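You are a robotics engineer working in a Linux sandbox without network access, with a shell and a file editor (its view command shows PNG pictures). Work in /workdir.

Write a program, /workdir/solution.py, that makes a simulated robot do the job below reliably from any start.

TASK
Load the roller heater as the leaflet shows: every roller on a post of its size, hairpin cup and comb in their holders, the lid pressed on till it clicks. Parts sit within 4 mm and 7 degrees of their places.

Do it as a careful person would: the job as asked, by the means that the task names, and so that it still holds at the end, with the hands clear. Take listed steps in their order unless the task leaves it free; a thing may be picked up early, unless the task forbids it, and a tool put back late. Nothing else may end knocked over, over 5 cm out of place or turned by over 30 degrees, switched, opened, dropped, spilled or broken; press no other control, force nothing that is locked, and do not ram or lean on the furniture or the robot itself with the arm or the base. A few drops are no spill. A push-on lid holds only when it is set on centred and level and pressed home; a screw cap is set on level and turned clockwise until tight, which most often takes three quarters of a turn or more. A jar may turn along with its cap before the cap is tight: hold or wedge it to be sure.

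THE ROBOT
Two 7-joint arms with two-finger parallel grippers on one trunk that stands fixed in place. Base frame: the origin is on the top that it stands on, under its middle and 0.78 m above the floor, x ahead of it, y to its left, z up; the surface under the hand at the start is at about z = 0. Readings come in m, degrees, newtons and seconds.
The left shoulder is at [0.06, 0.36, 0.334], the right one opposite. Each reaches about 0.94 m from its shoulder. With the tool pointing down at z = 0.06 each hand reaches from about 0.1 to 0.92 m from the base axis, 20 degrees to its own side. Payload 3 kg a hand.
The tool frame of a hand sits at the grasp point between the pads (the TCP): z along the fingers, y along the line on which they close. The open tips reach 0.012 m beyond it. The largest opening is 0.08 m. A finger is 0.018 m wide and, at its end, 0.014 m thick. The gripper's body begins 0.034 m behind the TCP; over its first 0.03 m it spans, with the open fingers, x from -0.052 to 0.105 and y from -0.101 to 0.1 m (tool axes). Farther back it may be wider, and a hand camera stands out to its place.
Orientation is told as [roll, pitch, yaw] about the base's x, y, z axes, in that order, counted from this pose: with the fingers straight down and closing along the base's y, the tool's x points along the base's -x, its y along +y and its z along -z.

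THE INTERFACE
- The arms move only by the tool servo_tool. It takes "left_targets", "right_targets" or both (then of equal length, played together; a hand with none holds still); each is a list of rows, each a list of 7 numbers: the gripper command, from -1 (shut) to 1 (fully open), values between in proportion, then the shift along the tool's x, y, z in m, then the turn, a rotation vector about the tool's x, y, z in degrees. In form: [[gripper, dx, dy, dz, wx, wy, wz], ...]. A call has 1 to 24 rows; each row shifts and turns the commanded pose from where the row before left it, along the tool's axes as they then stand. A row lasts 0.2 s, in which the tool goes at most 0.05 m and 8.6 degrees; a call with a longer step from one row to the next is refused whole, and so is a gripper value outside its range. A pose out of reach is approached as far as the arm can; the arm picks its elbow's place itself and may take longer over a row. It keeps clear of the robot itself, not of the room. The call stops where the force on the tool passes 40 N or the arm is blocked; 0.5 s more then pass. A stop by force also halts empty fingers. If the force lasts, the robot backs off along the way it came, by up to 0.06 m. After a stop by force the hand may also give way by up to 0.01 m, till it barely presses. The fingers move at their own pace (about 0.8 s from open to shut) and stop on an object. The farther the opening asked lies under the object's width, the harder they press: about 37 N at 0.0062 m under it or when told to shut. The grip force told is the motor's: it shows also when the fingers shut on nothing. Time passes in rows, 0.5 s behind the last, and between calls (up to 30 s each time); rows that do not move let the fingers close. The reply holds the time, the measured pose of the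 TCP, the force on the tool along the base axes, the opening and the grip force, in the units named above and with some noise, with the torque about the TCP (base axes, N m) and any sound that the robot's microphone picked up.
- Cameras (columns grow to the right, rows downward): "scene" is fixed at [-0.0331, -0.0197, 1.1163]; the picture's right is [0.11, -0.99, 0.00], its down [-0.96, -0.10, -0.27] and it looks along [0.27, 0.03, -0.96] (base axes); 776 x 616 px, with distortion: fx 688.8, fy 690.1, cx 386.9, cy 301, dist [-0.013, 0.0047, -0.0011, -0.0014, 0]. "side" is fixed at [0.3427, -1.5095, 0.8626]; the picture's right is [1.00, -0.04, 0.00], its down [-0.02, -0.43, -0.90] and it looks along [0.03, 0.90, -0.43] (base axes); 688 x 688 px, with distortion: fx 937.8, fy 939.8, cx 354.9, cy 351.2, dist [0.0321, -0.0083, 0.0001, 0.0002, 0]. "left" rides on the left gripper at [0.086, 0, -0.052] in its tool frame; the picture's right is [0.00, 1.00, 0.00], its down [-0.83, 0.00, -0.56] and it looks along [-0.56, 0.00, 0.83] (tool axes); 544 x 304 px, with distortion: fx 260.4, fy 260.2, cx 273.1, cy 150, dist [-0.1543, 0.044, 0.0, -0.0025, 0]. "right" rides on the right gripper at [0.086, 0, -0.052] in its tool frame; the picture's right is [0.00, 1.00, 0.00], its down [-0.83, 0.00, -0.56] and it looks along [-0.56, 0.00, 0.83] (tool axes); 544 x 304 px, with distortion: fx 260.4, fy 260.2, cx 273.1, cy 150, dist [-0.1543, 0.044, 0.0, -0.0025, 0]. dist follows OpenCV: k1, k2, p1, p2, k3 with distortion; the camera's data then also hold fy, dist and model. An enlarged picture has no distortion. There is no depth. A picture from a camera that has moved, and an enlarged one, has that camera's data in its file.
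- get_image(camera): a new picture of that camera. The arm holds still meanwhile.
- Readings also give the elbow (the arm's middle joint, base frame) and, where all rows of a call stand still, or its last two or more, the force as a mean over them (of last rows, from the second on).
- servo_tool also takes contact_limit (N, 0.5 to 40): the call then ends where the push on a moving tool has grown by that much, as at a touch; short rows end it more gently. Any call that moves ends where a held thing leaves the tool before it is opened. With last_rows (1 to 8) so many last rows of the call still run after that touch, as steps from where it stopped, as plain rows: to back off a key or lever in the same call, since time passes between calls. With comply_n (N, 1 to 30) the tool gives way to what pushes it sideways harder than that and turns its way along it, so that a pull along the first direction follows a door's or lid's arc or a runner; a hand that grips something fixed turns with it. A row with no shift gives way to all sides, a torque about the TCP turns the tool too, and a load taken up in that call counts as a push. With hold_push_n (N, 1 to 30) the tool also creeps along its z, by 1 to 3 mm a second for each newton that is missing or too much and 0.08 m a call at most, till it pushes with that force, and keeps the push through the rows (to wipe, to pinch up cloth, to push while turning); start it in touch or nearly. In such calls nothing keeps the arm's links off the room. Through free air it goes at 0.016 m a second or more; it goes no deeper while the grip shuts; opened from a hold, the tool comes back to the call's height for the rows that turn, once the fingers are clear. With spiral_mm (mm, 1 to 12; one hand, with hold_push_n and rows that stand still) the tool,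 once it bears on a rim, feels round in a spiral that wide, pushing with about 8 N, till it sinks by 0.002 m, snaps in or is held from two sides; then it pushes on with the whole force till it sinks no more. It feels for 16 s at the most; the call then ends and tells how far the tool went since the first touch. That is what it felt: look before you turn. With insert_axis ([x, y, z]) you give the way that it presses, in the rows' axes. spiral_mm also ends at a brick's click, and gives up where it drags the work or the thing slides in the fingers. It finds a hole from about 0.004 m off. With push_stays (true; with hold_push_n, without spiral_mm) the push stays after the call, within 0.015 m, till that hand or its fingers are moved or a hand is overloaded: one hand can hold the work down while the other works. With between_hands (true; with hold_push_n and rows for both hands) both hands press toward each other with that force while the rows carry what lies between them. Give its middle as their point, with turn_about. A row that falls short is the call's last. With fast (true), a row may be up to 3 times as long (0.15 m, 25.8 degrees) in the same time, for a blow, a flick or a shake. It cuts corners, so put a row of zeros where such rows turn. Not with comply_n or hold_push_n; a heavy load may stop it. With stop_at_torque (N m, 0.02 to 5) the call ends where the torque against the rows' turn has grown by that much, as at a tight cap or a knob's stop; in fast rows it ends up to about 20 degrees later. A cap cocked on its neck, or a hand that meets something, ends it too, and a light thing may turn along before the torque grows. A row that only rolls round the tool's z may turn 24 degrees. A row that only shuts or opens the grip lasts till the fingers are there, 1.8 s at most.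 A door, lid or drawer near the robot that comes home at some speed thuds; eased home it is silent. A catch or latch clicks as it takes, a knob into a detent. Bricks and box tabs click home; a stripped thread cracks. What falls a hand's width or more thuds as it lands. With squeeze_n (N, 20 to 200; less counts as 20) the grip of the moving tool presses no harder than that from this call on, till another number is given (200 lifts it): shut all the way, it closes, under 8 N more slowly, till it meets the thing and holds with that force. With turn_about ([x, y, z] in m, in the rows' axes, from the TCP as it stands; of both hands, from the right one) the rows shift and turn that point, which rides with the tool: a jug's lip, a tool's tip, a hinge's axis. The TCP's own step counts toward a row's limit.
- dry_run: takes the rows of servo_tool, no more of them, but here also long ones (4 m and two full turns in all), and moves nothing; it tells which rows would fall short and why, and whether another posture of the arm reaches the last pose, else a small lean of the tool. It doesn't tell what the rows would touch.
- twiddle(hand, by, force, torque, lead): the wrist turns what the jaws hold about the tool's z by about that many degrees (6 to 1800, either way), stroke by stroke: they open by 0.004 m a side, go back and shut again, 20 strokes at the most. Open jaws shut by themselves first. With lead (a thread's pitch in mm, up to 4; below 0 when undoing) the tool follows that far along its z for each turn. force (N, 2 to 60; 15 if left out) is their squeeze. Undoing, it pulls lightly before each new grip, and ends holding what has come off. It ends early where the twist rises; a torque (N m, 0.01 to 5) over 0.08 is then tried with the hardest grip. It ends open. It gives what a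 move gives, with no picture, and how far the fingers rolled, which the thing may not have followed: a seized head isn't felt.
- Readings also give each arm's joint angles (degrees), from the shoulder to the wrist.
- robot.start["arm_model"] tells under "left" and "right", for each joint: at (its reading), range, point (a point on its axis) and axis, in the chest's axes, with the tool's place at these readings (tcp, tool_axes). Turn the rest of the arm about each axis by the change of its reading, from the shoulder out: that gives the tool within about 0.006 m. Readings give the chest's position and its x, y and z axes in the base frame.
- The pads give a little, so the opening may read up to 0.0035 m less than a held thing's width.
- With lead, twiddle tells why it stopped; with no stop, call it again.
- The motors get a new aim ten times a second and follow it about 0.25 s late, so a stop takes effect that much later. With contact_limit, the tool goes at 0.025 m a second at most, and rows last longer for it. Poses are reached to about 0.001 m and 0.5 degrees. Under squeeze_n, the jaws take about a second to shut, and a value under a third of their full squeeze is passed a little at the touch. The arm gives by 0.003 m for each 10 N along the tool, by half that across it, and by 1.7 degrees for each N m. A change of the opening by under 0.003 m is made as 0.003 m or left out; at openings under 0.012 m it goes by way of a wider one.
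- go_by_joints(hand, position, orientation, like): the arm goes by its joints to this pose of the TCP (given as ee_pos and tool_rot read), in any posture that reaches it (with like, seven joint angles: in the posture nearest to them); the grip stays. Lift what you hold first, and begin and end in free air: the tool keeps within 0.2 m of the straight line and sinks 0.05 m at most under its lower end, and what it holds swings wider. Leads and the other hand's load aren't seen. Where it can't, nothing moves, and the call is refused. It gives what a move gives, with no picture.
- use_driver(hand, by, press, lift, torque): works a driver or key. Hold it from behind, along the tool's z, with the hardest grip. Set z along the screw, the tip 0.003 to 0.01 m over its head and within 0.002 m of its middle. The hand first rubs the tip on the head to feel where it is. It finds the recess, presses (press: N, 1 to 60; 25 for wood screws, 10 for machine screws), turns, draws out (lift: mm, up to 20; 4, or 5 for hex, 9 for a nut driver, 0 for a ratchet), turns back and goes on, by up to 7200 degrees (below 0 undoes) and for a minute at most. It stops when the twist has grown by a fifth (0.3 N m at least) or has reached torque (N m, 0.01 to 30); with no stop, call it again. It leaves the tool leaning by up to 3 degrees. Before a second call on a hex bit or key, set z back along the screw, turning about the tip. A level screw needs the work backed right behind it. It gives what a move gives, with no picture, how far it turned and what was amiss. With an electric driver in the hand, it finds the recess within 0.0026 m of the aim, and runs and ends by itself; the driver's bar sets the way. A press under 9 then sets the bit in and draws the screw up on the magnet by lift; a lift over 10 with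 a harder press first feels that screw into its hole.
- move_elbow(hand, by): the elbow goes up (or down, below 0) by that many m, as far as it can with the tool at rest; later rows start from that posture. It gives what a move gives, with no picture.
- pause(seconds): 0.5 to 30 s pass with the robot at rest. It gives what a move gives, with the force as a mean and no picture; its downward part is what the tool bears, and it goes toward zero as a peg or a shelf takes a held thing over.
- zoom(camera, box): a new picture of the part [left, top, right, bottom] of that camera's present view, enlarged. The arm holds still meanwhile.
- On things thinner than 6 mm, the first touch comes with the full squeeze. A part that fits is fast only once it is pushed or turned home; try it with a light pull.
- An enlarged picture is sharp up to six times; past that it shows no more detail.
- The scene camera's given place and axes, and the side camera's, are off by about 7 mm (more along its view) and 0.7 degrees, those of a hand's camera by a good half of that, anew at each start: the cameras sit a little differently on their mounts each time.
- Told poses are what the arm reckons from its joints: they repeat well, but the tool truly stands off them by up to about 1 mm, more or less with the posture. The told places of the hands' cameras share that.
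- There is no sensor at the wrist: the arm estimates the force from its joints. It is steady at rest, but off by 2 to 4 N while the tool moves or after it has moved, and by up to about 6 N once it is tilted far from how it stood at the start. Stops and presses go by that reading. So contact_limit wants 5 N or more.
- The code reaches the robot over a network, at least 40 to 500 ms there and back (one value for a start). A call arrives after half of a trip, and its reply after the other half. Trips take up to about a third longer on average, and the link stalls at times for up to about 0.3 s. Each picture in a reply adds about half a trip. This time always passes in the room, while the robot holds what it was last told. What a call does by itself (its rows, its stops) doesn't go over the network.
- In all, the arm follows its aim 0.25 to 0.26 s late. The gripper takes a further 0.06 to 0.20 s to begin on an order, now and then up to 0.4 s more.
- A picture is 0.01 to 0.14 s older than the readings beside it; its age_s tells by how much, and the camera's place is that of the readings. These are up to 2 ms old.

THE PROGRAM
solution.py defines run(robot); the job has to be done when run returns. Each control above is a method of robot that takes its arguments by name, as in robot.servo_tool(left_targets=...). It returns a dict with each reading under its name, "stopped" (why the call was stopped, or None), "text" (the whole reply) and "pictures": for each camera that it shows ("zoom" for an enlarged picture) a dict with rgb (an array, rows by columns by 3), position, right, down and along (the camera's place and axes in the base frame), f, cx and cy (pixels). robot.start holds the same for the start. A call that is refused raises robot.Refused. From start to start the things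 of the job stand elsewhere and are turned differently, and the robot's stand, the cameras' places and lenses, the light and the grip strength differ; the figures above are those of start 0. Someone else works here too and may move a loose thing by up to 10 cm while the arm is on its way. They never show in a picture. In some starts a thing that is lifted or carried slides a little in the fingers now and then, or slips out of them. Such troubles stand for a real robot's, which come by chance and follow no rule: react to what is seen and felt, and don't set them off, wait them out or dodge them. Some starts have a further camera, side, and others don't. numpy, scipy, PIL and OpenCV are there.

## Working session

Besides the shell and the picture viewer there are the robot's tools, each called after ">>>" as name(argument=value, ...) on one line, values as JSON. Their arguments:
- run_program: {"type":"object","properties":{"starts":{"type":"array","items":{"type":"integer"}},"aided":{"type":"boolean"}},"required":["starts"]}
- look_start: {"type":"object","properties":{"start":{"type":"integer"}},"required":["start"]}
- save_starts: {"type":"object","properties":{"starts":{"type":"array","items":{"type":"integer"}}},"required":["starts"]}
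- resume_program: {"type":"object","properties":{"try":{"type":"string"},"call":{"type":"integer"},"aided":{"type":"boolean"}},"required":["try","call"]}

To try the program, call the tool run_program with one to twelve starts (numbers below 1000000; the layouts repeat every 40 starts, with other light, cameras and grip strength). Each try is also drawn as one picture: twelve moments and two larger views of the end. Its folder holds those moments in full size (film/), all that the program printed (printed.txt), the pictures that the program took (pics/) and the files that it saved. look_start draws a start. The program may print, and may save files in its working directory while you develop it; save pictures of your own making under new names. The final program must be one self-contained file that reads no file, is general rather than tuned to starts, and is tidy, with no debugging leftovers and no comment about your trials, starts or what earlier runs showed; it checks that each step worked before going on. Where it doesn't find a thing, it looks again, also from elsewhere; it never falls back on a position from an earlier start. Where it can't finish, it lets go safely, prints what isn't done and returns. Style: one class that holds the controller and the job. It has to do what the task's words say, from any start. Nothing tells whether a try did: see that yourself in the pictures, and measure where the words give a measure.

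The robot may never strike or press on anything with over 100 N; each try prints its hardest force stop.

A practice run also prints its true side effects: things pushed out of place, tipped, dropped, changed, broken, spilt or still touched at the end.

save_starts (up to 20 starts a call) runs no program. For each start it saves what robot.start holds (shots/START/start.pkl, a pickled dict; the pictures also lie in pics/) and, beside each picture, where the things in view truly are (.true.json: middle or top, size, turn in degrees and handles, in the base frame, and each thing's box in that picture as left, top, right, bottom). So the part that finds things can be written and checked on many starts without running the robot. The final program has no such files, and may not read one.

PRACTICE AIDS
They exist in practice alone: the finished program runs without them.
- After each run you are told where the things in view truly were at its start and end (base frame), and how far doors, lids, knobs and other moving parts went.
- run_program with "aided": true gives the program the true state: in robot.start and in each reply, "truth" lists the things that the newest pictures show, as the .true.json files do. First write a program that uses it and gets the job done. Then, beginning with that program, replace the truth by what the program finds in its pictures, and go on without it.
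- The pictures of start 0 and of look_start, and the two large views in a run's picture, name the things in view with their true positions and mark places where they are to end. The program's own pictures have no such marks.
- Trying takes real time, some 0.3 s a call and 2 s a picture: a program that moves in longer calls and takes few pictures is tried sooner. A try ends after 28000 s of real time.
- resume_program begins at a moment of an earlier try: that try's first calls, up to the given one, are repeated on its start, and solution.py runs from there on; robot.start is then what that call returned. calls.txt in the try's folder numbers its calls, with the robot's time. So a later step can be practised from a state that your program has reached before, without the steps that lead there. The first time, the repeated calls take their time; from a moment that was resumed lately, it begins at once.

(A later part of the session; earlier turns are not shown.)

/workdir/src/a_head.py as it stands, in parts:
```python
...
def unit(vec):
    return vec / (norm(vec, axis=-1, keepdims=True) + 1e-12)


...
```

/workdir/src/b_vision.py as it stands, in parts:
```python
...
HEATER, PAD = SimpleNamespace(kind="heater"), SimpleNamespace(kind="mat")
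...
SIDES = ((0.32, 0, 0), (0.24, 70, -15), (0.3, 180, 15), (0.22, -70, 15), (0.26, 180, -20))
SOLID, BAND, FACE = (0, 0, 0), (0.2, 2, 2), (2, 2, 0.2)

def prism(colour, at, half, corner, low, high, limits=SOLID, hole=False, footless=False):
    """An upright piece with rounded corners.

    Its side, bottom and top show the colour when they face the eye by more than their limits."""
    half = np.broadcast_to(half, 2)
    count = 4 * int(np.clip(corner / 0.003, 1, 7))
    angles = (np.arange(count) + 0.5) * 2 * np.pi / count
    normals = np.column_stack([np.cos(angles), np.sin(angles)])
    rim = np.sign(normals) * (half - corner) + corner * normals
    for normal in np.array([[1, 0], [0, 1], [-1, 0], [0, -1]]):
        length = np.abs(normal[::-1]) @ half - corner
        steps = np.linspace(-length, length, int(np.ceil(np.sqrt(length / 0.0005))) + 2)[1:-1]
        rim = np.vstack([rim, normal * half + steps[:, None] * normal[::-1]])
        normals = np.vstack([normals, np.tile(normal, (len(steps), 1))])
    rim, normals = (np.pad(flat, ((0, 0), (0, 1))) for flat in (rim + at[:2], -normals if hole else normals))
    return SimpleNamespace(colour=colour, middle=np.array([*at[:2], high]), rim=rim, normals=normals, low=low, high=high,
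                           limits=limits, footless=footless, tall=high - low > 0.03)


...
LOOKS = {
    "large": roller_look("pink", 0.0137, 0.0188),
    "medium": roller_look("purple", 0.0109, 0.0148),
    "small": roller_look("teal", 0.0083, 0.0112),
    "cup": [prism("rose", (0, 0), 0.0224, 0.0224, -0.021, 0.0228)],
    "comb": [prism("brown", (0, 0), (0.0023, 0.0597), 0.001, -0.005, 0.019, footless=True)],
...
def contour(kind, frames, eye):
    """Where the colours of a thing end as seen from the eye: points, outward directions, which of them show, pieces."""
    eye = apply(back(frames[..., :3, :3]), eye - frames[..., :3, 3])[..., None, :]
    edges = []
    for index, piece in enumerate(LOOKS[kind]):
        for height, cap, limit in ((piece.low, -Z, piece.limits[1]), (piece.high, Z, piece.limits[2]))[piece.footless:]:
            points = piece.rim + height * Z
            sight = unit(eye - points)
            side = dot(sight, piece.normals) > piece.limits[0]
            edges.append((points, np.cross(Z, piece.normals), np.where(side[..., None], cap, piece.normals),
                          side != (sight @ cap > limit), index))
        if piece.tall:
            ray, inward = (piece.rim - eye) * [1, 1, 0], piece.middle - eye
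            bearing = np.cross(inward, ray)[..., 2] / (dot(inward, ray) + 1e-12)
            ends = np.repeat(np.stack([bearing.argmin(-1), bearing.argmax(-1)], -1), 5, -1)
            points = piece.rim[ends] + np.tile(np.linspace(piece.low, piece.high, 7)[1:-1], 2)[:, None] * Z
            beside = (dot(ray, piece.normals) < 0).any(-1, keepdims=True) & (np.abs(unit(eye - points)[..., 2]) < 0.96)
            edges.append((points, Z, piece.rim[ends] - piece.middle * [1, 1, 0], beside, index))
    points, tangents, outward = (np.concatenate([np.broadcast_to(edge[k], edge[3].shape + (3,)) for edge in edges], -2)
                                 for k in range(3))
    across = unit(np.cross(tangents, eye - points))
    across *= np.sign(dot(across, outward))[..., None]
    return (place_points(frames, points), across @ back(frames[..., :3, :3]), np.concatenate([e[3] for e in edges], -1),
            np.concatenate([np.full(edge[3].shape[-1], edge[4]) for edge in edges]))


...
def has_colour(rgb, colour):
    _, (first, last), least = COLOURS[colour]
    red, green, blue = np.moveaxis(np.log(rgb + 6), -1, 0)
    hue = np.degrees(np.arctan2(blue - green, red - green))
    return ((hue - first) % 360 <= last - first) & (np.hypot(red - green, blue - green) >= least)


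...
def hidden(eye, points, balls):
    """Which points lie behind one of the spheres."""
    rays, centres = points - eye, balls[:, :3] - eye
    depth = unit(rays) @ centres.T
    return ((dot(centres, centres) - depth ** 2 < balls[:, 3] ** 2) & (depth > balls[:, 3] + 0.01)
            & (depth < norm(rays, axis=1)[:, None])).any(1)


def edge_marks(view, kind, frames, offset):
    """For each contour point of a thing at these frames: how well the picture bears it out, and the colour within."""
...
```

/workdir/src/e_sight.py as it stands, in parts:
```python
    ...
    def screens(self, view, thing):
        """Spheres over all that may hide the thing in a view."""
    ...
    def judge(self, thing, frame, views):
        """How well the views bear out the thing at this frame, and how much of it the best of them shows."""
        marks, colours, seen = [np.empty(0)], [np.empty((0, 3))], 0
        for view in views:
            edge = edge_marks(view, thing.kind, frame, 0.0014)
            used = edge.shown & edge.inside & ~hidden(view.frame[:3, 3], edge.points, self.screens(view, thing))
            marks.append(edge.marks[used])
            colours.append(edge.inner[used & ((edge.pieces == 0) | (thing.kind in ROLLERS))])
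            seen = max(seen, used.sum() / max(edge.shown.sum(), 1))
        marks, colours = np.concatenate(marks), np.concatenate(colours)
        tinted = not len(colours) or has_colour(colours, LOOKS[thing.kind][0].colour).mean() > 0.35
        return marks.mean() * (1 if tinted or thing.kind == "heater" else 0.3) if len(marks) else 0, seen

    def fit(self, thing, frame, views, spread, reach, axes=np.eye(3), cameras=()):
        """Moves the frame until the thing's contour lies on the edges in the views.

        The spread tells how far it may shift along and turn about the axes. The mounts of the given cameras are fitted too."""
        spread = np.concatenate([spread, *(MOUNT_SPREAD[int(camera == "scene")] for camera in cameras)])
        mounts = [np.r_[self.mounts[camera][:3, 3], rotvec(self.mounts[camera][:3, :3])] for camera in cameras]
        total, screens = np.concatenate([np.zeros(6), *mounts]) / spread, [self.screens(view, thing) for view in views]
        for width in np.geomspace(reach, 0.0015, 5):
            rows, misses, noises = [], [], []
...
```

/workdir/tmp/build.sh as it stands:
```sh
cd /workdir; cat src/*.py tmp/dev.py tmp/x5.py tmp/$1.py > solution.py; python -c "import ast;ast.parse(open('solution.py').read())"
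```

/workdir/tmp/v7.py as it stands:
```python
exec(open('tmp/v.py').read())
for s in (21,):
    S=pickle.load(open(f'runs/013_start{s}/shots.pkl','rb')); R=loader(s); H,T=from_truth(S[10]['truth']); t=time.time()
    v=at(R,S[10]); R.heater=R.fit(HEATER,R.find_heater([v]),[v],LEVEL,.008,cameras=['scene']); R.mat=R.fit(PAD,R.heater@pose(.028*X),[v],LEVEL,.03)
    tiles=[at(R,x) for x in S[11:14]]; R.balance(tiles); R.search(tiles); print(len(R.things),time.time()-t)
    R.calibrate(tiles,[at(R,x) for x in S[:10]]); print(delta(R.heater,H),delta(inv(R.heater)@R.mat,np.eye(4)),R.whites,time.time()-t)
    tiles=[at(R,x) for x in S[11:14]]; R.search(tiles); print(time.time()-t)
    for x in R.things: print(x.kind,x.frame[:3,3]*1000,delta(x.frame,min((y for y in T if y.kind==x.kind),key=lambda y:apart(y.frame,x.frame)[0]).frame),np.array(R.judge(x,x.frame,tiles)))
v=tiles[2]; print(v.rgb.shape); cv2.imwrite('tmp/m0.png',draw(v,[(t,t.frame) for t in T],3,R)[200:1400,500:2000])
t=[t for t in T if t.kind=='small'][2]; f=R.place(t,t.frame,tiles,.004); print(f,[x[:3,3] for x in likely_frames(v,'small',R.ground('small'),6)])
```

View /workdir/tmp/m0.png

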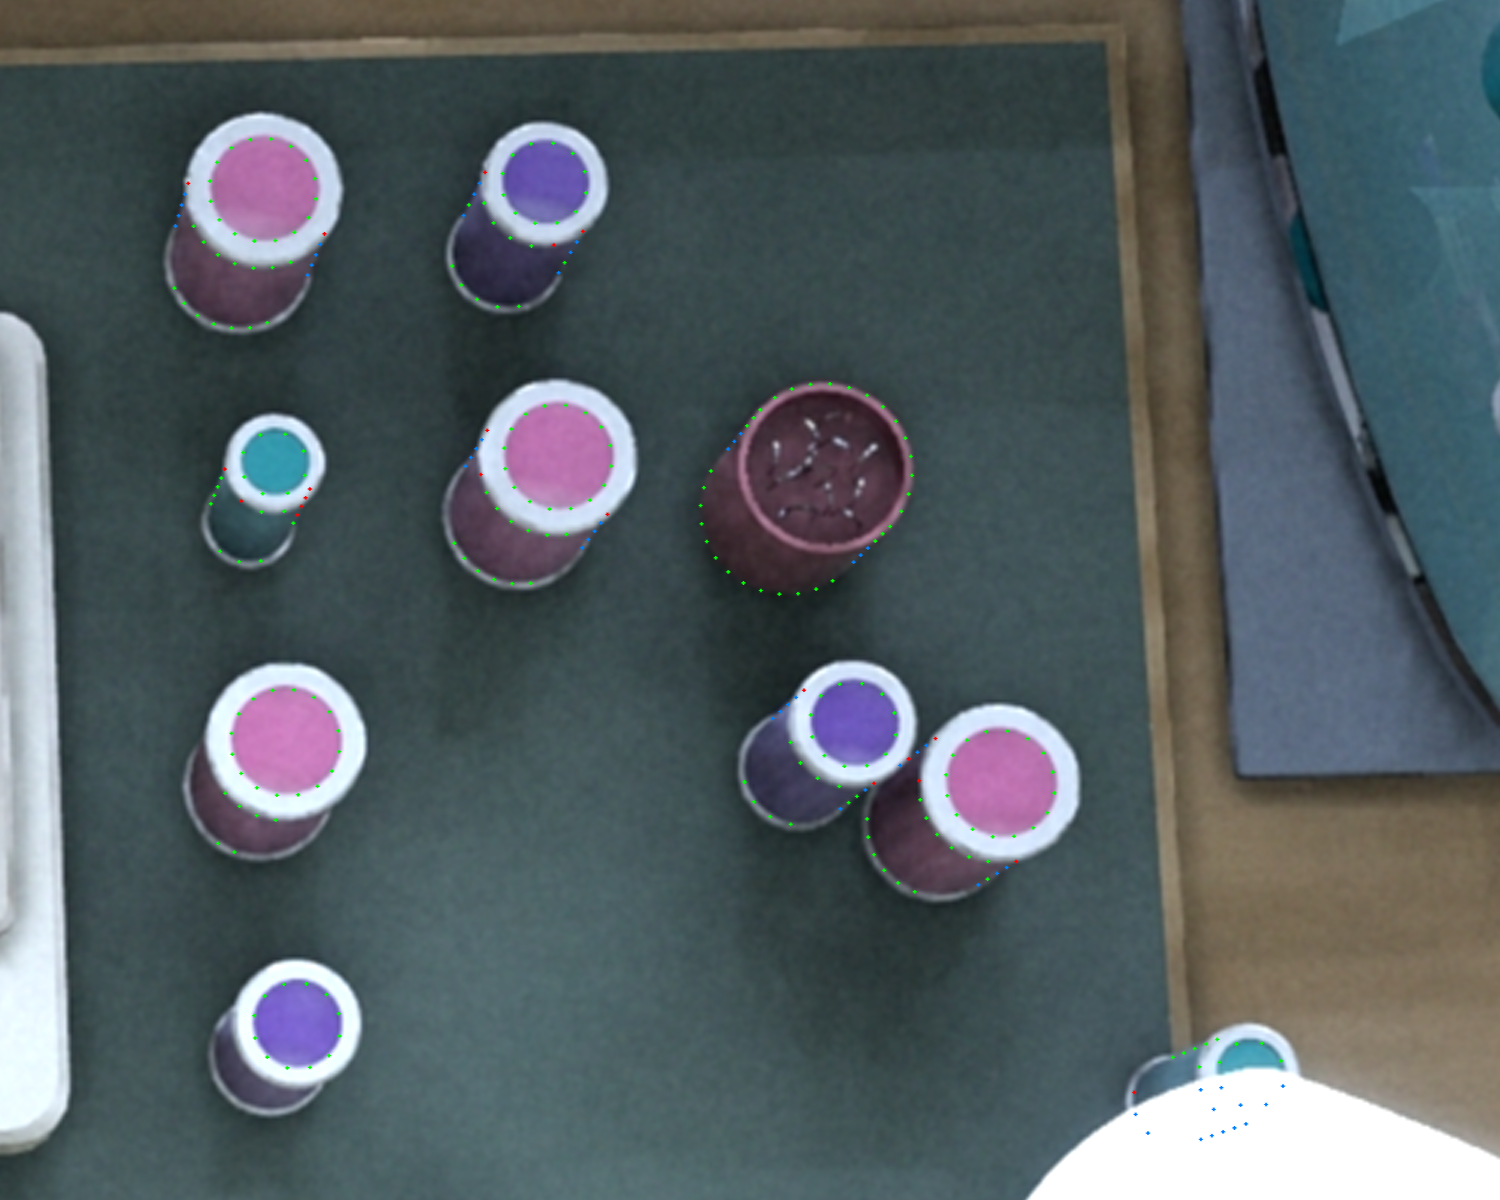

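```bash
cd /workdir && python - <<'E'
p='src/b_vision.py'; s=open(p).read()
s=s.replace('(0, 0, 0), (0.2, 2, 2), (2, 2, 0.2)','(0, 0, 0), (0.35, 2, 2), (2, 2, 0.25)')
s=s.replace('corner / 0.003, 1, 7','corner / 0.002, 1, 6')
s=s.replace('(np.abs(unit(eye - points)[..., 2]) < 0.96)','(np.abs(unit(eye - points)[..., 2]) < 0.92)')
open(p,'w').write(s)
p='src/e_sight.py'; s=open(p).read()
a=s.index('        marks, colours, seen = [np'); b=s.index('    def fit(')
s=s[:a]+'''        marks, seen, tinted = [], 0, thing is HEATER
        for view in views:
            edge = edge_marks(view, thing.kind, frame, 0.0014)
            used = edge.shown & edge.inside & ~hidden(view.frame[:3, 3], edge.points, self.screens(view, thing))
            marks.extend(edge.marks[used])
            seen = max(seen, used.sum() / max(edge.shown.sum(), 1))
            for index, piece in enumerate(LOOKS[thing.kind]):
                coloured = has_colour(edge.inner[used & (edge.pieces == index)], piece.colour)
                tinted |= coloured.sum() > max(3, 0.35 * len(coloured))
        return np.mean(marks or 0) * (1 if tinted else 0.3), seen

'''+s[b:]
open(p,'w').write(s)
E
python tmp/v7.py | head -16; sh tmp/build.sh m_survey
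```

```text
12 12.150540590286255
[ 0.92 -0.43 -0.01  0.   -0.   -0.08] [27.97  2.49  0.01 -0.    0.    0.  ] {'scene': array([0.97, 1.  , 1.03]), 'right': array([0.9 , 1.02, 1.08]), 'left': array([0.94, 1.01, 1.05])} 12.82012414932251
21.765796899795532
large [ 282.83 -155.44   40.22] [ 0.83 -0.44  0.22  0.    0.    0.  ] [1. 1.]
large [ 354.69 -227.45   40.18] [ 0.69 -0.45  0.18  0.    0.    0.  ] [1. 1.]
large [ 426.78 -155.57   40.21] [ 0.78 -0.57  0.21  0.    0.    0.  ] [1. 1.]
large [ 267.67 -334.48   40.15] [ 0.67 -0.48  0.15  0.    0.    0.  ] [1. 1.]
medium [ 210.71 -155.29   40.06] [ 0.71 -0.29  0.06  0.    0.    0.  ] [1. 1.]
medium [ 283.69 -298.51   40.11] [ 0.69 -0.51  0.11  0.    0.    0.  ] [1. 1.]
small [ 354.58 -155.46   40.05] [ 0.58 -0.46  0.05  0.    0.    0.  ] [1. 1.]
small [ 147.11 -193.63   31.05] [ 1.11 -0.63  0.05  0.    0.    0.  ] [1. 1.]
cup [ 354.53 -299.29   32.  ] [ 0.53 -0.29  0.    0.    0.   -0.  ] [1. 1.]
comb [212.17 319.45  29.  ] [ 2.17 -0.55 -0.   -0.    0.    0.02] [1. 1.]
lid [356.19 341.41  51.59] [ 1.19 -0.59 -0.41 -0.    0.   -0.1 ] [0.98 1.  ]
medium [ 426.4  -227.44   40.19] [ 0.4  -0.44  0.19  0.    0.    0.  ] [0.96 1.  ]
(616, 776, 3)
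```

>>> run_program(starts=[26,5,22,1], aided=true)

```text
start 26: the program ran to its end; ended at 114 s after 42 calls; force stops 0; side effects: none; picture: runs/014_start26/film.png
truly, at the start (base frame, m): roller heater middle [0.345, -0.01, 0.052], turned -90.0 degrees; large hair roller middle [0.26, -0.349, 0.04], turned -90.0 degrees; large hair roller middle [0.332, -0.205, 0.04], turned -90.0 degrees; large hair roller middle [0.404, -0.277, 0.04], turned -90.0 degrees; large hair roller middle [0.476, -0.205, 0.04], turned -90.0 degrees; medium hair roller middle [0.26, -0.205, 0.04], turned -90.0 degrees; medium hair roller middle [0.166, -0.229, 0.016], turned -91.0 degrees; medium hair roller middle [0.453, -0.437, 0.04], turned -6.0 degrees; small hair roller middle [0.197, -0.4, 0.031], turned -103.0 degrees; small hair roller middle [0.307, -0.44, 0.04], turned -101.0 degrees; small hair roller middle [0.196, -0.347, 0.031], turned 32.0 degrees; hairpin cup middle [0.404, -0.349, 0.032], turned -90.0 degrees; setting comb middle [0.26, 0.27, 0.029], turned -90.0 degrees; clear heater lid middle [0.405, 0.292, 0.062], turned -90.0 degrees; iron heat dial middle [0.495, -0.535, 0.085], turned to 0.0 degrees (shut 0.0, open 270.0); leaflet middle [0.66, -0.01, 0.133], turned -90.0 degrees
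truly, at the end (base frame, m): roller heater middle [0.345, -0.01, 0.052], turned -90.0 degrees; large hair roller middle [0.26, -0.349, 0.04], turned -90.0 degrees; large hair roller middle [0.332, -0.205, 0.04], turned -90.0 degrees; large hair roller middle [0.404, -0.277, 0.04], turned -90.0 degrees; large hair roller middle [0.476, -0.205, 0.04], turned -90.0 degrees; medium hair roller middle [0.26, -0.205, 0.04], turned -90.0 degrees; medium hair roller middle [0.166, -0.229, 0.016], turned -91.0 degrees; medium hair roller middle [0.453, -0.437, 0.04], turned -6.0 degrees; small hair roller middle [0.197, -0.4, 0.031], turned -103.0 degrees; small hair roller middle [0.307, -0.44, 0.04], turned -101.0 degrees; small hair roller middle [0.196, -0.347, 0.031], turned 32.0 degrees; hairpin cup middle [0.404, -0.349, 0.032], turned -90.0 degrees; setting comb middle [0.26, 0.27, 0.029], turned -90.0 degrees; clear heater lid middle [0.405, 0.292, 0.062], turned -90.0 degrees
truly, parts that move: iron heat dial turns from 0 (shut) to 270 (open) degrees: 0 at the start, 0 to 0 on the way, 0 at the end; middle table drawer slides from 0 (shut) to 340 (open) mm: 0 at the start, 0 to 0 on the way, 0 at the end

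start 5: the program ran to its end; ended at 144 s after 55 calls; force stops 0; side effects: none; picture: runs/014_start5/film.png
truly, at the start (base frame, m): roller heater middle [0.345, 0.14, 0.052], turned -90.0 degrees; large hair roller middle [0.26, -0.199, 0.04], turned -90.0 degrees; large hair roller middle [0.164, -0.212, 0.02], turned 96.0 degrees; large hair roller middle [0.404, -0.127, 0.04], turned -90.0 degrees; large hair roller middle [0.476, -0.055, 0.04], turned -90.0 degrees; medium hair roller middle [0.164, 0.11, 0.016], turned -84.0 degrees; medium hair roller middle [0.332, -0.199, 0.04], turned -90.0 degrees; medium hair roller middle [0.476, -0.127, 0.04], turned -90.0 degrees; small hair roller middle [0.318, -0.289, 0.04], turned 152.0 degrees; small hair roller middle [0.169, -0.092, 0.012], turned -89.0 degrees; small hair roller middle [0.404, -0.055, 0.04], turned -90.0 degrees; hairpin cup middle [0.404, -0.199, 0.032], turned -90.0 degrees; setting comb middle [0.26, 0.42, 0.029], turned -90.0 degrees; clear heater lid middle [0.405, 0.442, 0.062], turned -90.0 degrees; iron plug middle [0.847, -0.38, 0.15], turned -90.0 degrees; iron heat dial middle [0.495, -0.385, 0.085], turned to 0.0 degrees (shut 0.0, open 270.0)
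truly, at the end (base frame, m): roller heater middle [0.345, 0.14, 0.052], turned -90.0 degrees; large hair roller middle [0.26, -0.199, 0.04], turned -90.0 degrees; large hair roller middle [0.164, -0.212, 0.02], turned 96.0 degrees; large hair roller middle [0.404, -0.127, 0.04], turned -90.0 degrees; large hair roller middle [0.476, -0.055, 0.04], turned -90.0 degrees; medium hair roller middle [0.164, 0.11, 0.016], turned -84.0 degrees; medium hair roller middle [0.332, -0.199, 0.04], turned -90.0 degrees; medium hair roller middle [0.476, -0.127, 0.04], turned -90.0 degrees; small hair roller middle [0.318, -0.289, 0.04], turned 152.0 degrees; small hair roller middle [0.169, -0.092, 0.012], turned -89.0 degrees; small hair roller middle [0.404, -0.055, 0.04], turned -90.0 degrees; hairpin cup middle [0.404, -0.199, 0.032], turned -90.0 degrees; setting comb middle [0.26, 0.42, 0.029], turned -90.0 degrees; clear heater lid middle [0.405, 0.442, 0.062], turned -90.0 degrees; case lid middle [0.639, -0.75, 0.282], turned to 102.0 degrees (shut 0.0, open 102.0)
truly, parts that move: iron heat dial turns from 0 (shut) to 270 (open) degrees: 0 at the start, 0 to 0 on the way, 0 at the end; case lid turns from 0 (shut) to 102 (open) degrees: 102 at the start, 102 to 102 on the way, 102 at the end

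start 22: the program did not end by itself; ended at 38223 s after 63106 calls; force stops 0; side effects: none; picture: runs/014_start22/film.png
truly, at the start (base frame, m): roller heater middle [0.295, 0.04, 0.052], turned -90.0 degrees; large hair roller middle [0.111, -0.222, 0.02], turned 85.0 degrees; large hair roller middle [0.282, -0.155, 0.04], turned -90.0 degrees; large hair roller middle [0.354, -0.227, 0.04], turned -90.0 degrees; large hair roller middle [0.426, -0.155, 0.04], turned -90.0 degrees; medium hair roller middle [0.21, -0.155, 0.04], turned -90.0 degrees; medium hair roller middle [0.282, -0.299, 0.04], turned -90.0 degrees; medium hair roller middle [0.426, -0.227, 0.04], turned -90.0 degrees; small hair roller middle [0.122, -0.094, 0.012], turned 91.0 degrees; small hair roller middle [0.282, -0.227, 0.04], turned -90.0 degrees; small hair roller middle [0.354, -0.155, 0.04], turned -90.0 degrees; hairpin cup middle [0.354, -0.299, 0.032], turned -90.0 degrees; setting comb middle [0.21, 0.32, 0.029], turned -90.0 degrees; clear heater lid middle [0.355, 0.342, 0.062], turned -90.0 degrees; leaflet middle [0.61, 0.04, 0.133], turned -90.0 degrees; iron heat dial middle [0.445, -0.485, 0.085], turned to 0.0 degrees (shut 0.0, open 270.0)
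truly, at the end (base frame, m): roller heater middle [0.295, 0.04, 0.052], turned -90.0 degrees; large hair roller middle [0.111, -0.222, 0.02], turned 85.0 degrees; large hair roller middle [0.282, -0.155, 0.04], turned -90.0 degrees; large hair roller middle [0.354, -0.227, 0.04], turned -90.0 degrees; large hair roller middle [0.426, -0.155, 0.04], turned -90.0 degrees; medium hair roller middle [0.21, -0.155, 0.04], turned -90.0 degrees; medium hair roller middle [0.282, -0.299, 0.04], turned -90.0 degrees; medium hair roller middle [0.426, -0.227, 0.04], turned -90.0 degrees; small hair roller middle [0.122, -0.094, 0.012], turned 91.0 degrees; small hair roller middle [0.282, -0.227, 0.04], turned -90.0 degrees; small hair roller middle [0.354, -0.155, 0.04], turned -90.0 degrees; hairpin cup middle [0.354, -0.299, 0.032], turned -90.0 degrees; setting comb middle [0.21, 0.32, 0.029], turned -90.0 degrees; clear heater lid middle [0.355, 0.342, 0.062], turned -90.0 degrees; green felt board middle [0.325, 0.04, 0.011], turned -90.0 degrees; iron heat dial middle [0.445, -0.485, 0.085], turned to 0.0 degrees (shut 0.0, open 270.0)
truly, parts that move: iron heat dial turns from 0 (shut) to 270 (open) degrees: 0 at the start, 0 to 0 on the way, 0 at the end; case lid turns from 0 (shut) to 102 (open) degrees: 102 at the start, 102 to 102 on the way, 102 at the end; left hasp turns from 0 (shut) to 100 (open) degrees: 100 at the start, 100 to 100 on the way, 100 at the end

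start 1: the program ran to its end; ended at 116 s after 45 calls; force stops 0; side effects: none; picture: runs/014_start1/film.png
truly, at the start (base frame, m): roller heater middle [0.345, -0.01, 0.052], turned -90.0 degrees; large hair roller middle [0.191, -0.385, 0.031], turned 163.0 degrees; large hair roller middle [0.167, -0.256, 0.02], turned -86.0 degrees; large hair roller middle [0.404, -0.277, 0.04], turned -90.0 degrees; large hair roller middle [0.476, -0.205, 0.04], turned -90.0 degrees; medium hair roller middle [0.26, -0.205, 0.04], turned -90.0 degrees; medium hair roller middle [0.332, -0.349, 0.04], turned -90.0 degrees; medium hair roller middle [0.476, -0.277, 0.04], turned -90.0 degrees; small hair roller middle [0.26, -0.277, 0.04], turned -90.0 degrees; small hair roller middle [0.332, -0.277, 0.04], turned -90.0 degrees; small hair roller middle [0.404, -0.205, 0.04], turned -90.0 degrees; hairpin cup middle [0.404, -0.349, 0.032], turned -90.0 degrees; setting comb middle [0.26, 0.27, 0.029], turned -90.0 degrees; clear heater lid middle [0.405, 0.292, 0.062], turned -90.0 degrees; iron heat dial middle [0.495, -0.535, 0.085], turned to 0.0 degrees (shut 0.0, open 270.0); leaflet middle [0.66, -0.01, 0.133], turned -90.0 degrees
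truly, at the end (base frame, m): roller heater middle [0.345, -0.01, 0.052], turned -90.0 degrees; large hair roller middle [0.191, -0.385, 0.031], turned 163.0 degrees; large hair roller middle [0.167, -0.256, 0.02], turned -86.0 degrees; large hair roller middle [0.404, -0.277, 0.04], turned -90.0 degrees; large hair roller middle [0.476, -0.205, 0.04], turned -90.0 degrees; medium hair roller middle [0.26, -0.205, 0.04], turned -90.0 degrees; medium hair roller middle [0.332, -0.349, 0.04], turned -90.0 degrees; medium hair roller middle [0.476, -0.277, 0.04], turned -90.0 degrees; small hair roller middle [0.26, -0.277, 0.04], turned -90.0 degrees; small hair roller middle [0.332, -0.277, 0.04], turned -90.0 degrees; small hair roller middle [0.404, -0.205, 0.04], turned -90.0 degrees; hairpin cup middle [0.404, -0.349, 0.032], turned -90.0 degrees; setting comb middle [0.26, 0.27, 0.029], turned -90.0 degrees; clear heater lid middle [0.405, 0.292, 0.062], turned -90.0 degrees
truly, parts that move: iron heat dial turns from 0 (shut) to 270 (open) degrees: 0 at the start, 0 to 0 on the way, 0 at the end
```

```bash
cd /workdir; for s in 26 5 1; do echo "== $s"; cut -c1-220 runs/014_start$s/log.txt | grep -v "SNAP"; done; echo == 22; head -c 3500 runs/014_start22/log.txt; ls -la runs/014_start22; sed -n 20,50p runs/014_start22/calls.txt | cut -c1-260
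```

```text
== 26
  #1 servo r {} t=1.3 p=[0.3803, -0.4881, 0.3947] rot=[0.0, -0.3, 0.0] F=[0.6, 0.2, 1.2] T=[0.12, 0.19, -0.13] w=0.0799 g=0.1 stop=None []
  #2 servo l {} t=2.7 p=[0.4447, -0.0185, 0.3859] rot=[-0.1, -0.2, 0.0] F=[-0.4, -0.7, -0.9] T=[0.12, -0.11, 0.1] w=0.0799 g=0.0 stop=None []
CALIB 9 [ 0.3453 -0.0107  0.009 ] [-0.0001 -0.      0.0031] mat [ 0.0281 -0.0031  0.    ] {'scene': array([1.0483, 0.9947, 0.957 ]), 'right': array([1.0493, 0.9954, 0.9552]), 'left': array([0.9915, 1.0038, 1.0047])}
SURVEY shots 14 17 missing {} seated 0
large [ 0.4762 -0.2057  0.0402] [0. 0. 1.] False [ 0.2 -0.7  0.2]
large [ 0.2601 -0.3498  0.0402] [0. 0. 1.] False [ 0.1 -0.8  0.2]
large [ 0.3322 -0.2057  0.0403] [0. 0. 1.] False [ 0.2 -0.7  0.3]
large [ 0.4042 -0.2778  0.0402] [0. 0. 1.] False [ 0.2 -0.8  0.2]
medium [ 0.2601 -0.2056  0.04  ] [0. 0. 1.] False [ 0.1 -0.6  0. ]
medium [ 0.1665 -0.2295  0.0159] [-0.9996  0.0269  0.0056] True [ 0.5 -0.5 -0.1]
medium [ 0.4531 -0.4377  0.04  ] [0. 0. 1.] False [ 0.1 -0.7 -0. ]
small [ 0.1959 -0.3477  0.031 ] [0. 0. 1.] False [-0.1 -0.7  0. ]
small [ 0.307  -0.4407  0.04  ] [0. 0. 1.] False [ 0.  -0.7 -0. ]
small [ 0.1966 -0.4009  0.031 ] [0. 0. 1.] False [-0.4 -0.9 -0. ]
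cup [ 0.4041 -0.3498  0.0321] [ 0. -0.  1.] False [ 0.1 -0.8  0.1]
comb [0.2611 0.269  0.029 ] [ 0. -0.  1.] False [ 1.1 -1.   0. ]
lid [0.4055 0.291  0.0513] [0. 0. 1.] False [ 0.5 -1.  -0.7]
== 5
  #1 servo r {} t=1.3 p=[0.5822, -0.1921, 0.3671] rot=[0.0, -0.2, 0.0] F=[2.4, -2.0, -1.1] T=[0.31, 0.1, 0.17] w=0.08 g=0.0 stop=None []
  #2 servo l {} t=2.7 p=[0.4145, 0.2919, 0.4325] rot=[0.0, -0.2, -0.1] F=[1.0, 0.3, 0.4] T=[0.07, 0.12, 0.01] w=0.08 g=0.1 stop=None []
CALIB 10 [0.3449 0.1399 0.009 ] [ 0.      0.0003 -0.0788] mat [ 0.028  -0.0026 -0.    ] {'scene': array([0.8814, 1.0037, 1.1148]), 'right': array([0.9841, 0.9945, 1.0213]), 'left': array([1.0073, 1.0112, 0.9816])}
SURVEY shots 15 18 missing {} seated 0
large [ 0.2596 -0.199   0.0403] [0. 0. 1.] False [-0.4 -0.   0.3]
large [ 0.4037 -0.1271  0.0403] [0. 0. 1.] False [-0.3 -0.1  0.3]
large [ 0.4758 -0.0551  0.0403] [0. 0. 1.] False [-0.2 -0.1  0.3]
medium [ 0.3314 -0.199   0.0401] [0. 0. 1.] False [-0.6  0.   0.1]
medium [ 0.4756 -0.1271  0.0401] [0. 0. 1.] False [-0.4 -0.1  0.1]
small [ 0.4037 -0.055   0.0402] [0. 0. 1.] False [-0.3 -0.   0.2]
small [ 0.3174 -0.2889  0.0401] [0. 0. 1.] False [-0.6  0.1  0.1]
small [ 0.1689 -0.0913  0.0126] [-0.9998 -0.0175 -0.0125] True [-0.1  0.7  0.6]
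cup [ 0.4036 -0.1991  0.032 ] [0. 0. 1.] False [-0.4 -0.1  0. ]
comb [0.261  0.4193 0.029 ] [ 0. -0.  1.] False [ 1.  -0.7  0. ]
medium [0.164 0.109 0.016] [-0.9982 -0.0593 -0.0127] True [-0. -1.  0.]
lid [0.4048 0.4422 0.0516] [0. 0. 1.] False [-0.2  0.2 -0.4]
large [ 0.1641 -0.2119  0.0203] [-0.9952 -0.0951  0.0248] True [0.1 0.1 0.3]
== 1
  #1 servo r {} t=1.3 p=[0.3768, -0.4205, 0.4196] rot=[0.0, -0.3, 0.0] F=[1.6, 2.3, 0.5] T=[-0.15, 0.24, -0.08] w=0.08 g=0.1 stop=None []
  #2 servo l {} t=2.8 p=[0.4515, 0.0547, 0.4467] rot=[0.0, -0.2, 0.0] F=[0.9, 0.2, -2.5] T=[0.05, 0.06, -0.01] w=0.08 g=0.1 stop=None []
CALIB 9 [ 0.3454 -0.0095  0.009 ] [ 0.0003 -0.0001  0.1207] mat [0.028  0.0026 0.    ] {'scene': array([0.9985, 1.0031, 0.9984]), 'right': array([0.9877, 0.9976, 1.0147]), 'left': array([0.9813, 0.9987, 1.02  ])}
SURVEY shots 14 17 missing {} seated 0
large [ 0.405  -0.2762  0.0402] [0. 0. 1.] False [1.  0.8 0.2]
medium [ 0.2608 -0.2045  0.04  ] [0. 0. 1.] False [ 0.8  0.5 -0. ]
medium [ 0.333  -0.3482  0.04  ] [0. 0. 1.] False [1.  0.8 0. ]
small [ 0.2608 -0.2763  0.0399] [0. 0. 1.] False [ 0.8  0.7 -0.1]
small [ 0.3327 -0.2762  0.0399] [0. 0. 1.] False [ 0.7  0.8 -0.1]
small [ 0.4046 -0.2042  0.04  ] [0. 0. 1.] False [ 0.6  0.8 -0. ]
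cup [ 0.4052 -0.3481  0.032 ] [ 0. -0.  1.] False [1.2 0.9 0. ]
comb [0.2602 0.2696 0.029 ] [ 0. -0.  1.] False [ 0.2 -0.4  0. ]
large [ 0.1667 -0.2549  0.0205] [-0.9976 -0.0557  0.0399] True [-0.3  1.1  0.5]
large [ 0.4768 -0.2041  0.0403] [0. 0. 1.] False [0.8 0.9 0.3]
lid [0.4045 0.2927 0.0517] [0. 0. 1.] False [-0.5  0.7 -0.3]
large [ 0.1921 -0.3844  0.0311] [0. 0. 1.] False [1.1 0.6 0.1]
medium [ 0.4768 -0.2758  0.0402] [0. 0. 1.] False [0.8 1.2 0.2]
== 22
  #1 servo r {} t=1.3 p=[0.3838, -0.3113, 0.4177] rot=[0.1, -0.2, 0.0] F=[1.1, -1.1, -1.0] T=[0.12, 0.05, -0.04] w=0.0801 g=0.0 stop=None []
  #2 servo l {} t=2.8 p=[0.4885, 0.0833, 0.3894] rot=[0.0, -0.2, 0.0] F=[0.8, -0.1, 0.6] T=[0.03, 0.12, 0.06] w=0.0801 g=0.1 stop=None []
  SNAP 0 scene 
  SNAP 5 right 
  SNAP 6 right 
  SNAP 7 right 
  SNAP 8 right 
  SNAP 9 right 
  SNAP 10 left 
  SNAP 11 left 
  SNAP 12 left 
  SNAP 13 left 
CALIB 9 [0.2951 0.0398 0.009 ] [-0.0001 -0.0002 -0.1066] mat [0.0295 0.0026 0.    ] {'scene': array([0.9883, 0.9987, 1.013 ]), 'right': array([1.0278, 0.9907, 0.9815]), 'left': array([1.0406, 0.9803, 0.9791])}
SURVEY shots 14 17 missing {} seated 0
  SNAP 18 left inspect
  SNAP 19 left inspect
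  #42 servo r {} t=116.3 p=[0.2019, -0.7472, 0.5309] rot=[-0.2, 0.1, -34.6] F=[-0.1, -0.1, -0.7] T=[-0.31, -0.14, -0.12] w=0.0801 g=0.1 stop=None []
  #43 servo r {} t=118.3 p=[0.2342, -0.733, 0.5307] rot=[-0.2, 0.0, -29.8] F=[0.1, 0.1, -1.9] T=[-0.18, -0.11, -0.02] w=0.0801 g=0.0 stop=None []
  #44 servo r {} t=120.1 p=[0.2502, -0.7247, 0.5314] rot=[-0.1, 0.0, -27.1] F=[0.9, -2.0, -0.7] T=[0.1, -0.12, -0.11] w=0.0801 g=0.1 stop=None []
  #45 servo r {} t=121.9 p=[0.2582, -0.7196, 0.5331] rot=[-0.1, 0.0, -26.1] F=[0.6, -1.6, -0.1] T=[0.02, -0.06, -0.04] w=0.0801 g=0.0 stop=None []
  #46 servo r {} t=123.7 p=[0.2619, -0.7178, 0.5339] rot=[-0.1, 0.0, -25.6] F=[0.3, -0.8, -1.3] T=[-0.06, -0.2, -0.02] w=0.0801 g=0.1 stop=None []
  #47 servo r {} t=125.5 p=[0.2635, -0.7165, 0.5348] rot=[-0.1, -0.1, -25.1] F=[0.2, -1.0, -0.5] T=[0.0, -0.15, -0.08] w=0.0801 g=0.1 stop=None []
  #48 servo r {} t=127.3 p=[0.2635, -0.7166, 0.5347] rot=[0.0, -0.1, -25.2] F=[0.1, -1.1, -0.3] T=[0.02, -0.16, -0.08] w=0.0801 g=0.0 stop=None []
  #49 servo r {} t=129.1 p=[0.2635, -0.7166, 0.5347] rot=[0.0, -0.1, -25.2] F=[0.2, -0.9, -0.4] T=[0.01, -0.14, -0.08] w=0.0801 g=0.1 stop=None []
  #50 servo r {} t=130.9 p=[0.2635, -0.7166, 0.5347] rot=[0.0, -0.1, -25.2] F=[0.2, -1.0, -0.3] T=[0.01, -0.14, -0.08] w=0.0801 g=0.1 stop=None []
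  #51 servo r {} t=132.9 p=[0.2635, -0.7166, 0.5347] rot=[0.0, -0.1, -25.2] F=[0.1, -1.0, -0.4] T=[0.01, -0.15, -0.08] w=0.0801 g=0.0 stop=None []
  #52 servo r {} t=134.7 p=[0.2635, -0.7166, 0.5347] rot=[0.0, -0.1, -25.2] F=[0.2, -0.8, -0.4] T=[-0.01, -0.15, -0.08] w=0.0801 g=0.1 stop=None []
  #53 servo r {} t=136.5 p=[0.2635, -0.7166, 0.5347] rot=[0.0, -0.1, -25.2] F=[0.0, -1.0, -0.4] T=[0.01, -0.16, -0.08] w=0.0801 g=0.0 stop=None []
  #54 servo r {} t=138.3 p=[0.2635, -0.7166, 0.5347] rot=[0.0, -0.1, -25.2] F=[0.1, -0.8, -0.2] T=[-0.01, -0.15, -0.07] w=0.0801 g=0.0 stop=None []
  #55 servo r {} t=140.1 p=[0.2635, -0.7166, 0.5347] rot=[0.0, -0.1, -25.2] F=[0.0, -0.8, -0.3] T=[-0.01, -0.16, -0.08] w=0.0801 g=0.1 stop=None []
  #56 servo r {} t=141.9 p=[0.2635, -0.7166, 0.5347] rot=[0.0, -0.1, -25.2] F=[0.1, -0.9, -0.3] T=[0.0, -0.16, -0.08] w=0.0801 g=0.1 stop=None []
  #57 servo r {} t=143.7 p=[0.2635, -0.7166, 0.5347] rot=[0.0, -0.1, -25.2] F=[0.3, -0.9, -0.3] T=[0.0, -0.13, -0.07] w=0.0801 g=0.0 stop=None []
  #58 servo r {} t=145.5 p=[0.2635, -0.7166, 0.5347] rot=[0.0, -0.1, -25.2] F=[0.1, -1.0, -0.2] T=[0.01, -0.15, -0.07] w=0.0801 g=0.1 stop=None []
  #59 servo r {} t=147.3 p=[0.2635, -0.7166, 0.5347] rot=[0.0, -0.1, -25.2] F=[0.3, -1.0, -0.3] T=[0.01, -0.13, -0.07] w=0.0801 g=0.1 stop=None []
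  #60 servo r {} t=149.1 p=[0.2635, -0.7166, 0.5347] rot=[0.0, -0.1, -25.2] F=[0.1, -0.9, -0.4] T=[-0.01, -0.15, -0.07]total 4856
drwxr-xr-x  4 agent agent    4096 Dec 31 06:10 .
drwxr-xr-x 20 agent agent    4096 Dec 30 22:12 ..
-rw-r--r--  1 agent agent  551486 Jan  1  1970 calls.txt
drwxr-xr-x  2 agent agent    4096 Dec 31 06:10 film
-rw-r--r--  1 agent agent 1099494 Jan  1  1970 film.png
-rw-r--r--  1 agent agent 3209110 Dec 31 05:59 log.txt
drwxr-xr-x  2 agent agent    4096 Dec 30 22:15 pics
-rw-r--r--  1 agent agent       0 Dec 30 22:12 printed.txt
-rw-r--r--  1 agent agent   83672 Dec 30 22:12 solution.py
20 53.9 s get_image
21 57.1 s go_by_joints
22 59.8 s go_by_joints
23 63.5 s go_by_joints
24 63.9 s get_image
25 68.2 s go_by_joints
26 68.6 s get_image
27 71.6 s go_by_joints
28 71.9 s get_image
29 75.5 s go_by_joints
30 75.9 s get_image
31 82.9 s go_by_joints
32 83.2 s zoom
33 83.8 s zoom
34 84.4 s zoom
35 84.9 s zoom
36 103.8 s go_by_joints
37 106.9 s go_by_joints
38 107.2 s get_image
39 110.7 s go_by_joints
40 112.6 s go_by_joints
41 113.0 s get_image
42 116.3 s servo_tool
43 118.3 s servo_tool
44 120.1 s servo_tool
45 121.9 s servo_tool
46 123.7 s servo_tool
47 125.5 s servo_tool
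48 127.3 s servo_tool
49 129.1 s servo_tool
50 130.9 s servo_tool
```

```bash
cd /workdir && ls runs/014_start22/film runs/014_start22/pics | head -60; sed -n 1,12p runs/014_start22/calls.txt; tail -3 runs/014_start22/calls.txt; tail -2 runs/014_start22/log.txt | cut -c1-200; python - <<'E'
import cv2,glob,numpy as np
f=sorted(glob.glob('/workdir/runs/014_start22/film/*'))
p=sorted(glob.glob('/workdir/runs/014_start22/pics/*.png'))[-2:]
ims=[cv2.resize(cv2.imread(x),(700,500)) for x in [f[len(f)//2],f[-1]]+p]
cv2.imwrite('/workdir/tmp/m0.png',np.vstack([np.hstack(ims[:2]),np.hstack(ims[2:])]))
E
```

```text
runs/014_start22/film:
00_0s.png
01_711s.png
02_1627s.png
03_3707s.png
04_6865s.png
05_10352s.png
06_12712s.png
07_17294s.png
08_23529s.png
09_30409s.png
10_33695s.png
11_38223s.png

runs/014_start22/pics:
000_left.json
000_left.png
000_right.json
000_right.png
000_scene.json
000_scene.png
000_side.json
000_side.png
006_scene.json
006_scene.png
007_zoom.json
007_zoom.png
008_zoom.json
008_zoom.png
009_zoom.json
009_zoom.png
010_zoom.json
010_zoom.png
015_right.json
015_right.png
017_right.json
017_right.png
020_right.json
020_right.png
023_right.json
023_right.png
026_right.json
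026_right.png
031_left.json
031_left.png
034_left.json
034_left.png
036_left.json
036_left.png
039_left.json
039_left.png
042_zoom.json
042_zoom.png
043_zoom.json
043_zoom.png
044_zoom.json
044_zoom.png
045_zoom.json
045_zoom.png
049_left.json
1 1.3 s servo_tool
2 2.8 s servo_tool
3 5.7 s go_by_joints
4 8.1 s go_by_joints
5 8.4 s get_image
6 12.1 s zoom
7 12.7 s zoom
8 13.2 s zoom
9 13.8 s zoom
10 31.8 s go_by_joints
11 34.2 s go_by_joints
12 34.6 s get_image
21060 38219.4 s servo_tool
21061 38221.2 s servo_tool
21062 38223.0 s servo_tool
  #21061 servo r {} t=38221.2 p=[0.2635, -0.7166, 0.5347] rot=[0.0, -0.1, -25.2] F=[-2.2, -3.3, -2.7] T=[0.0, -0.36, -0.83] w=0.0801 g=0.1 stop=None []
  #21062 servo r {} t=38223.0 p=[0.2635, -0.7166, 0.5347] rot=[0.0, -0.1, -25.2] F=[-2.2, -3.3, -2.7] T=[-0.01, -0.36, -0.84] w=0.0801 g=0.0 stop=None []
```

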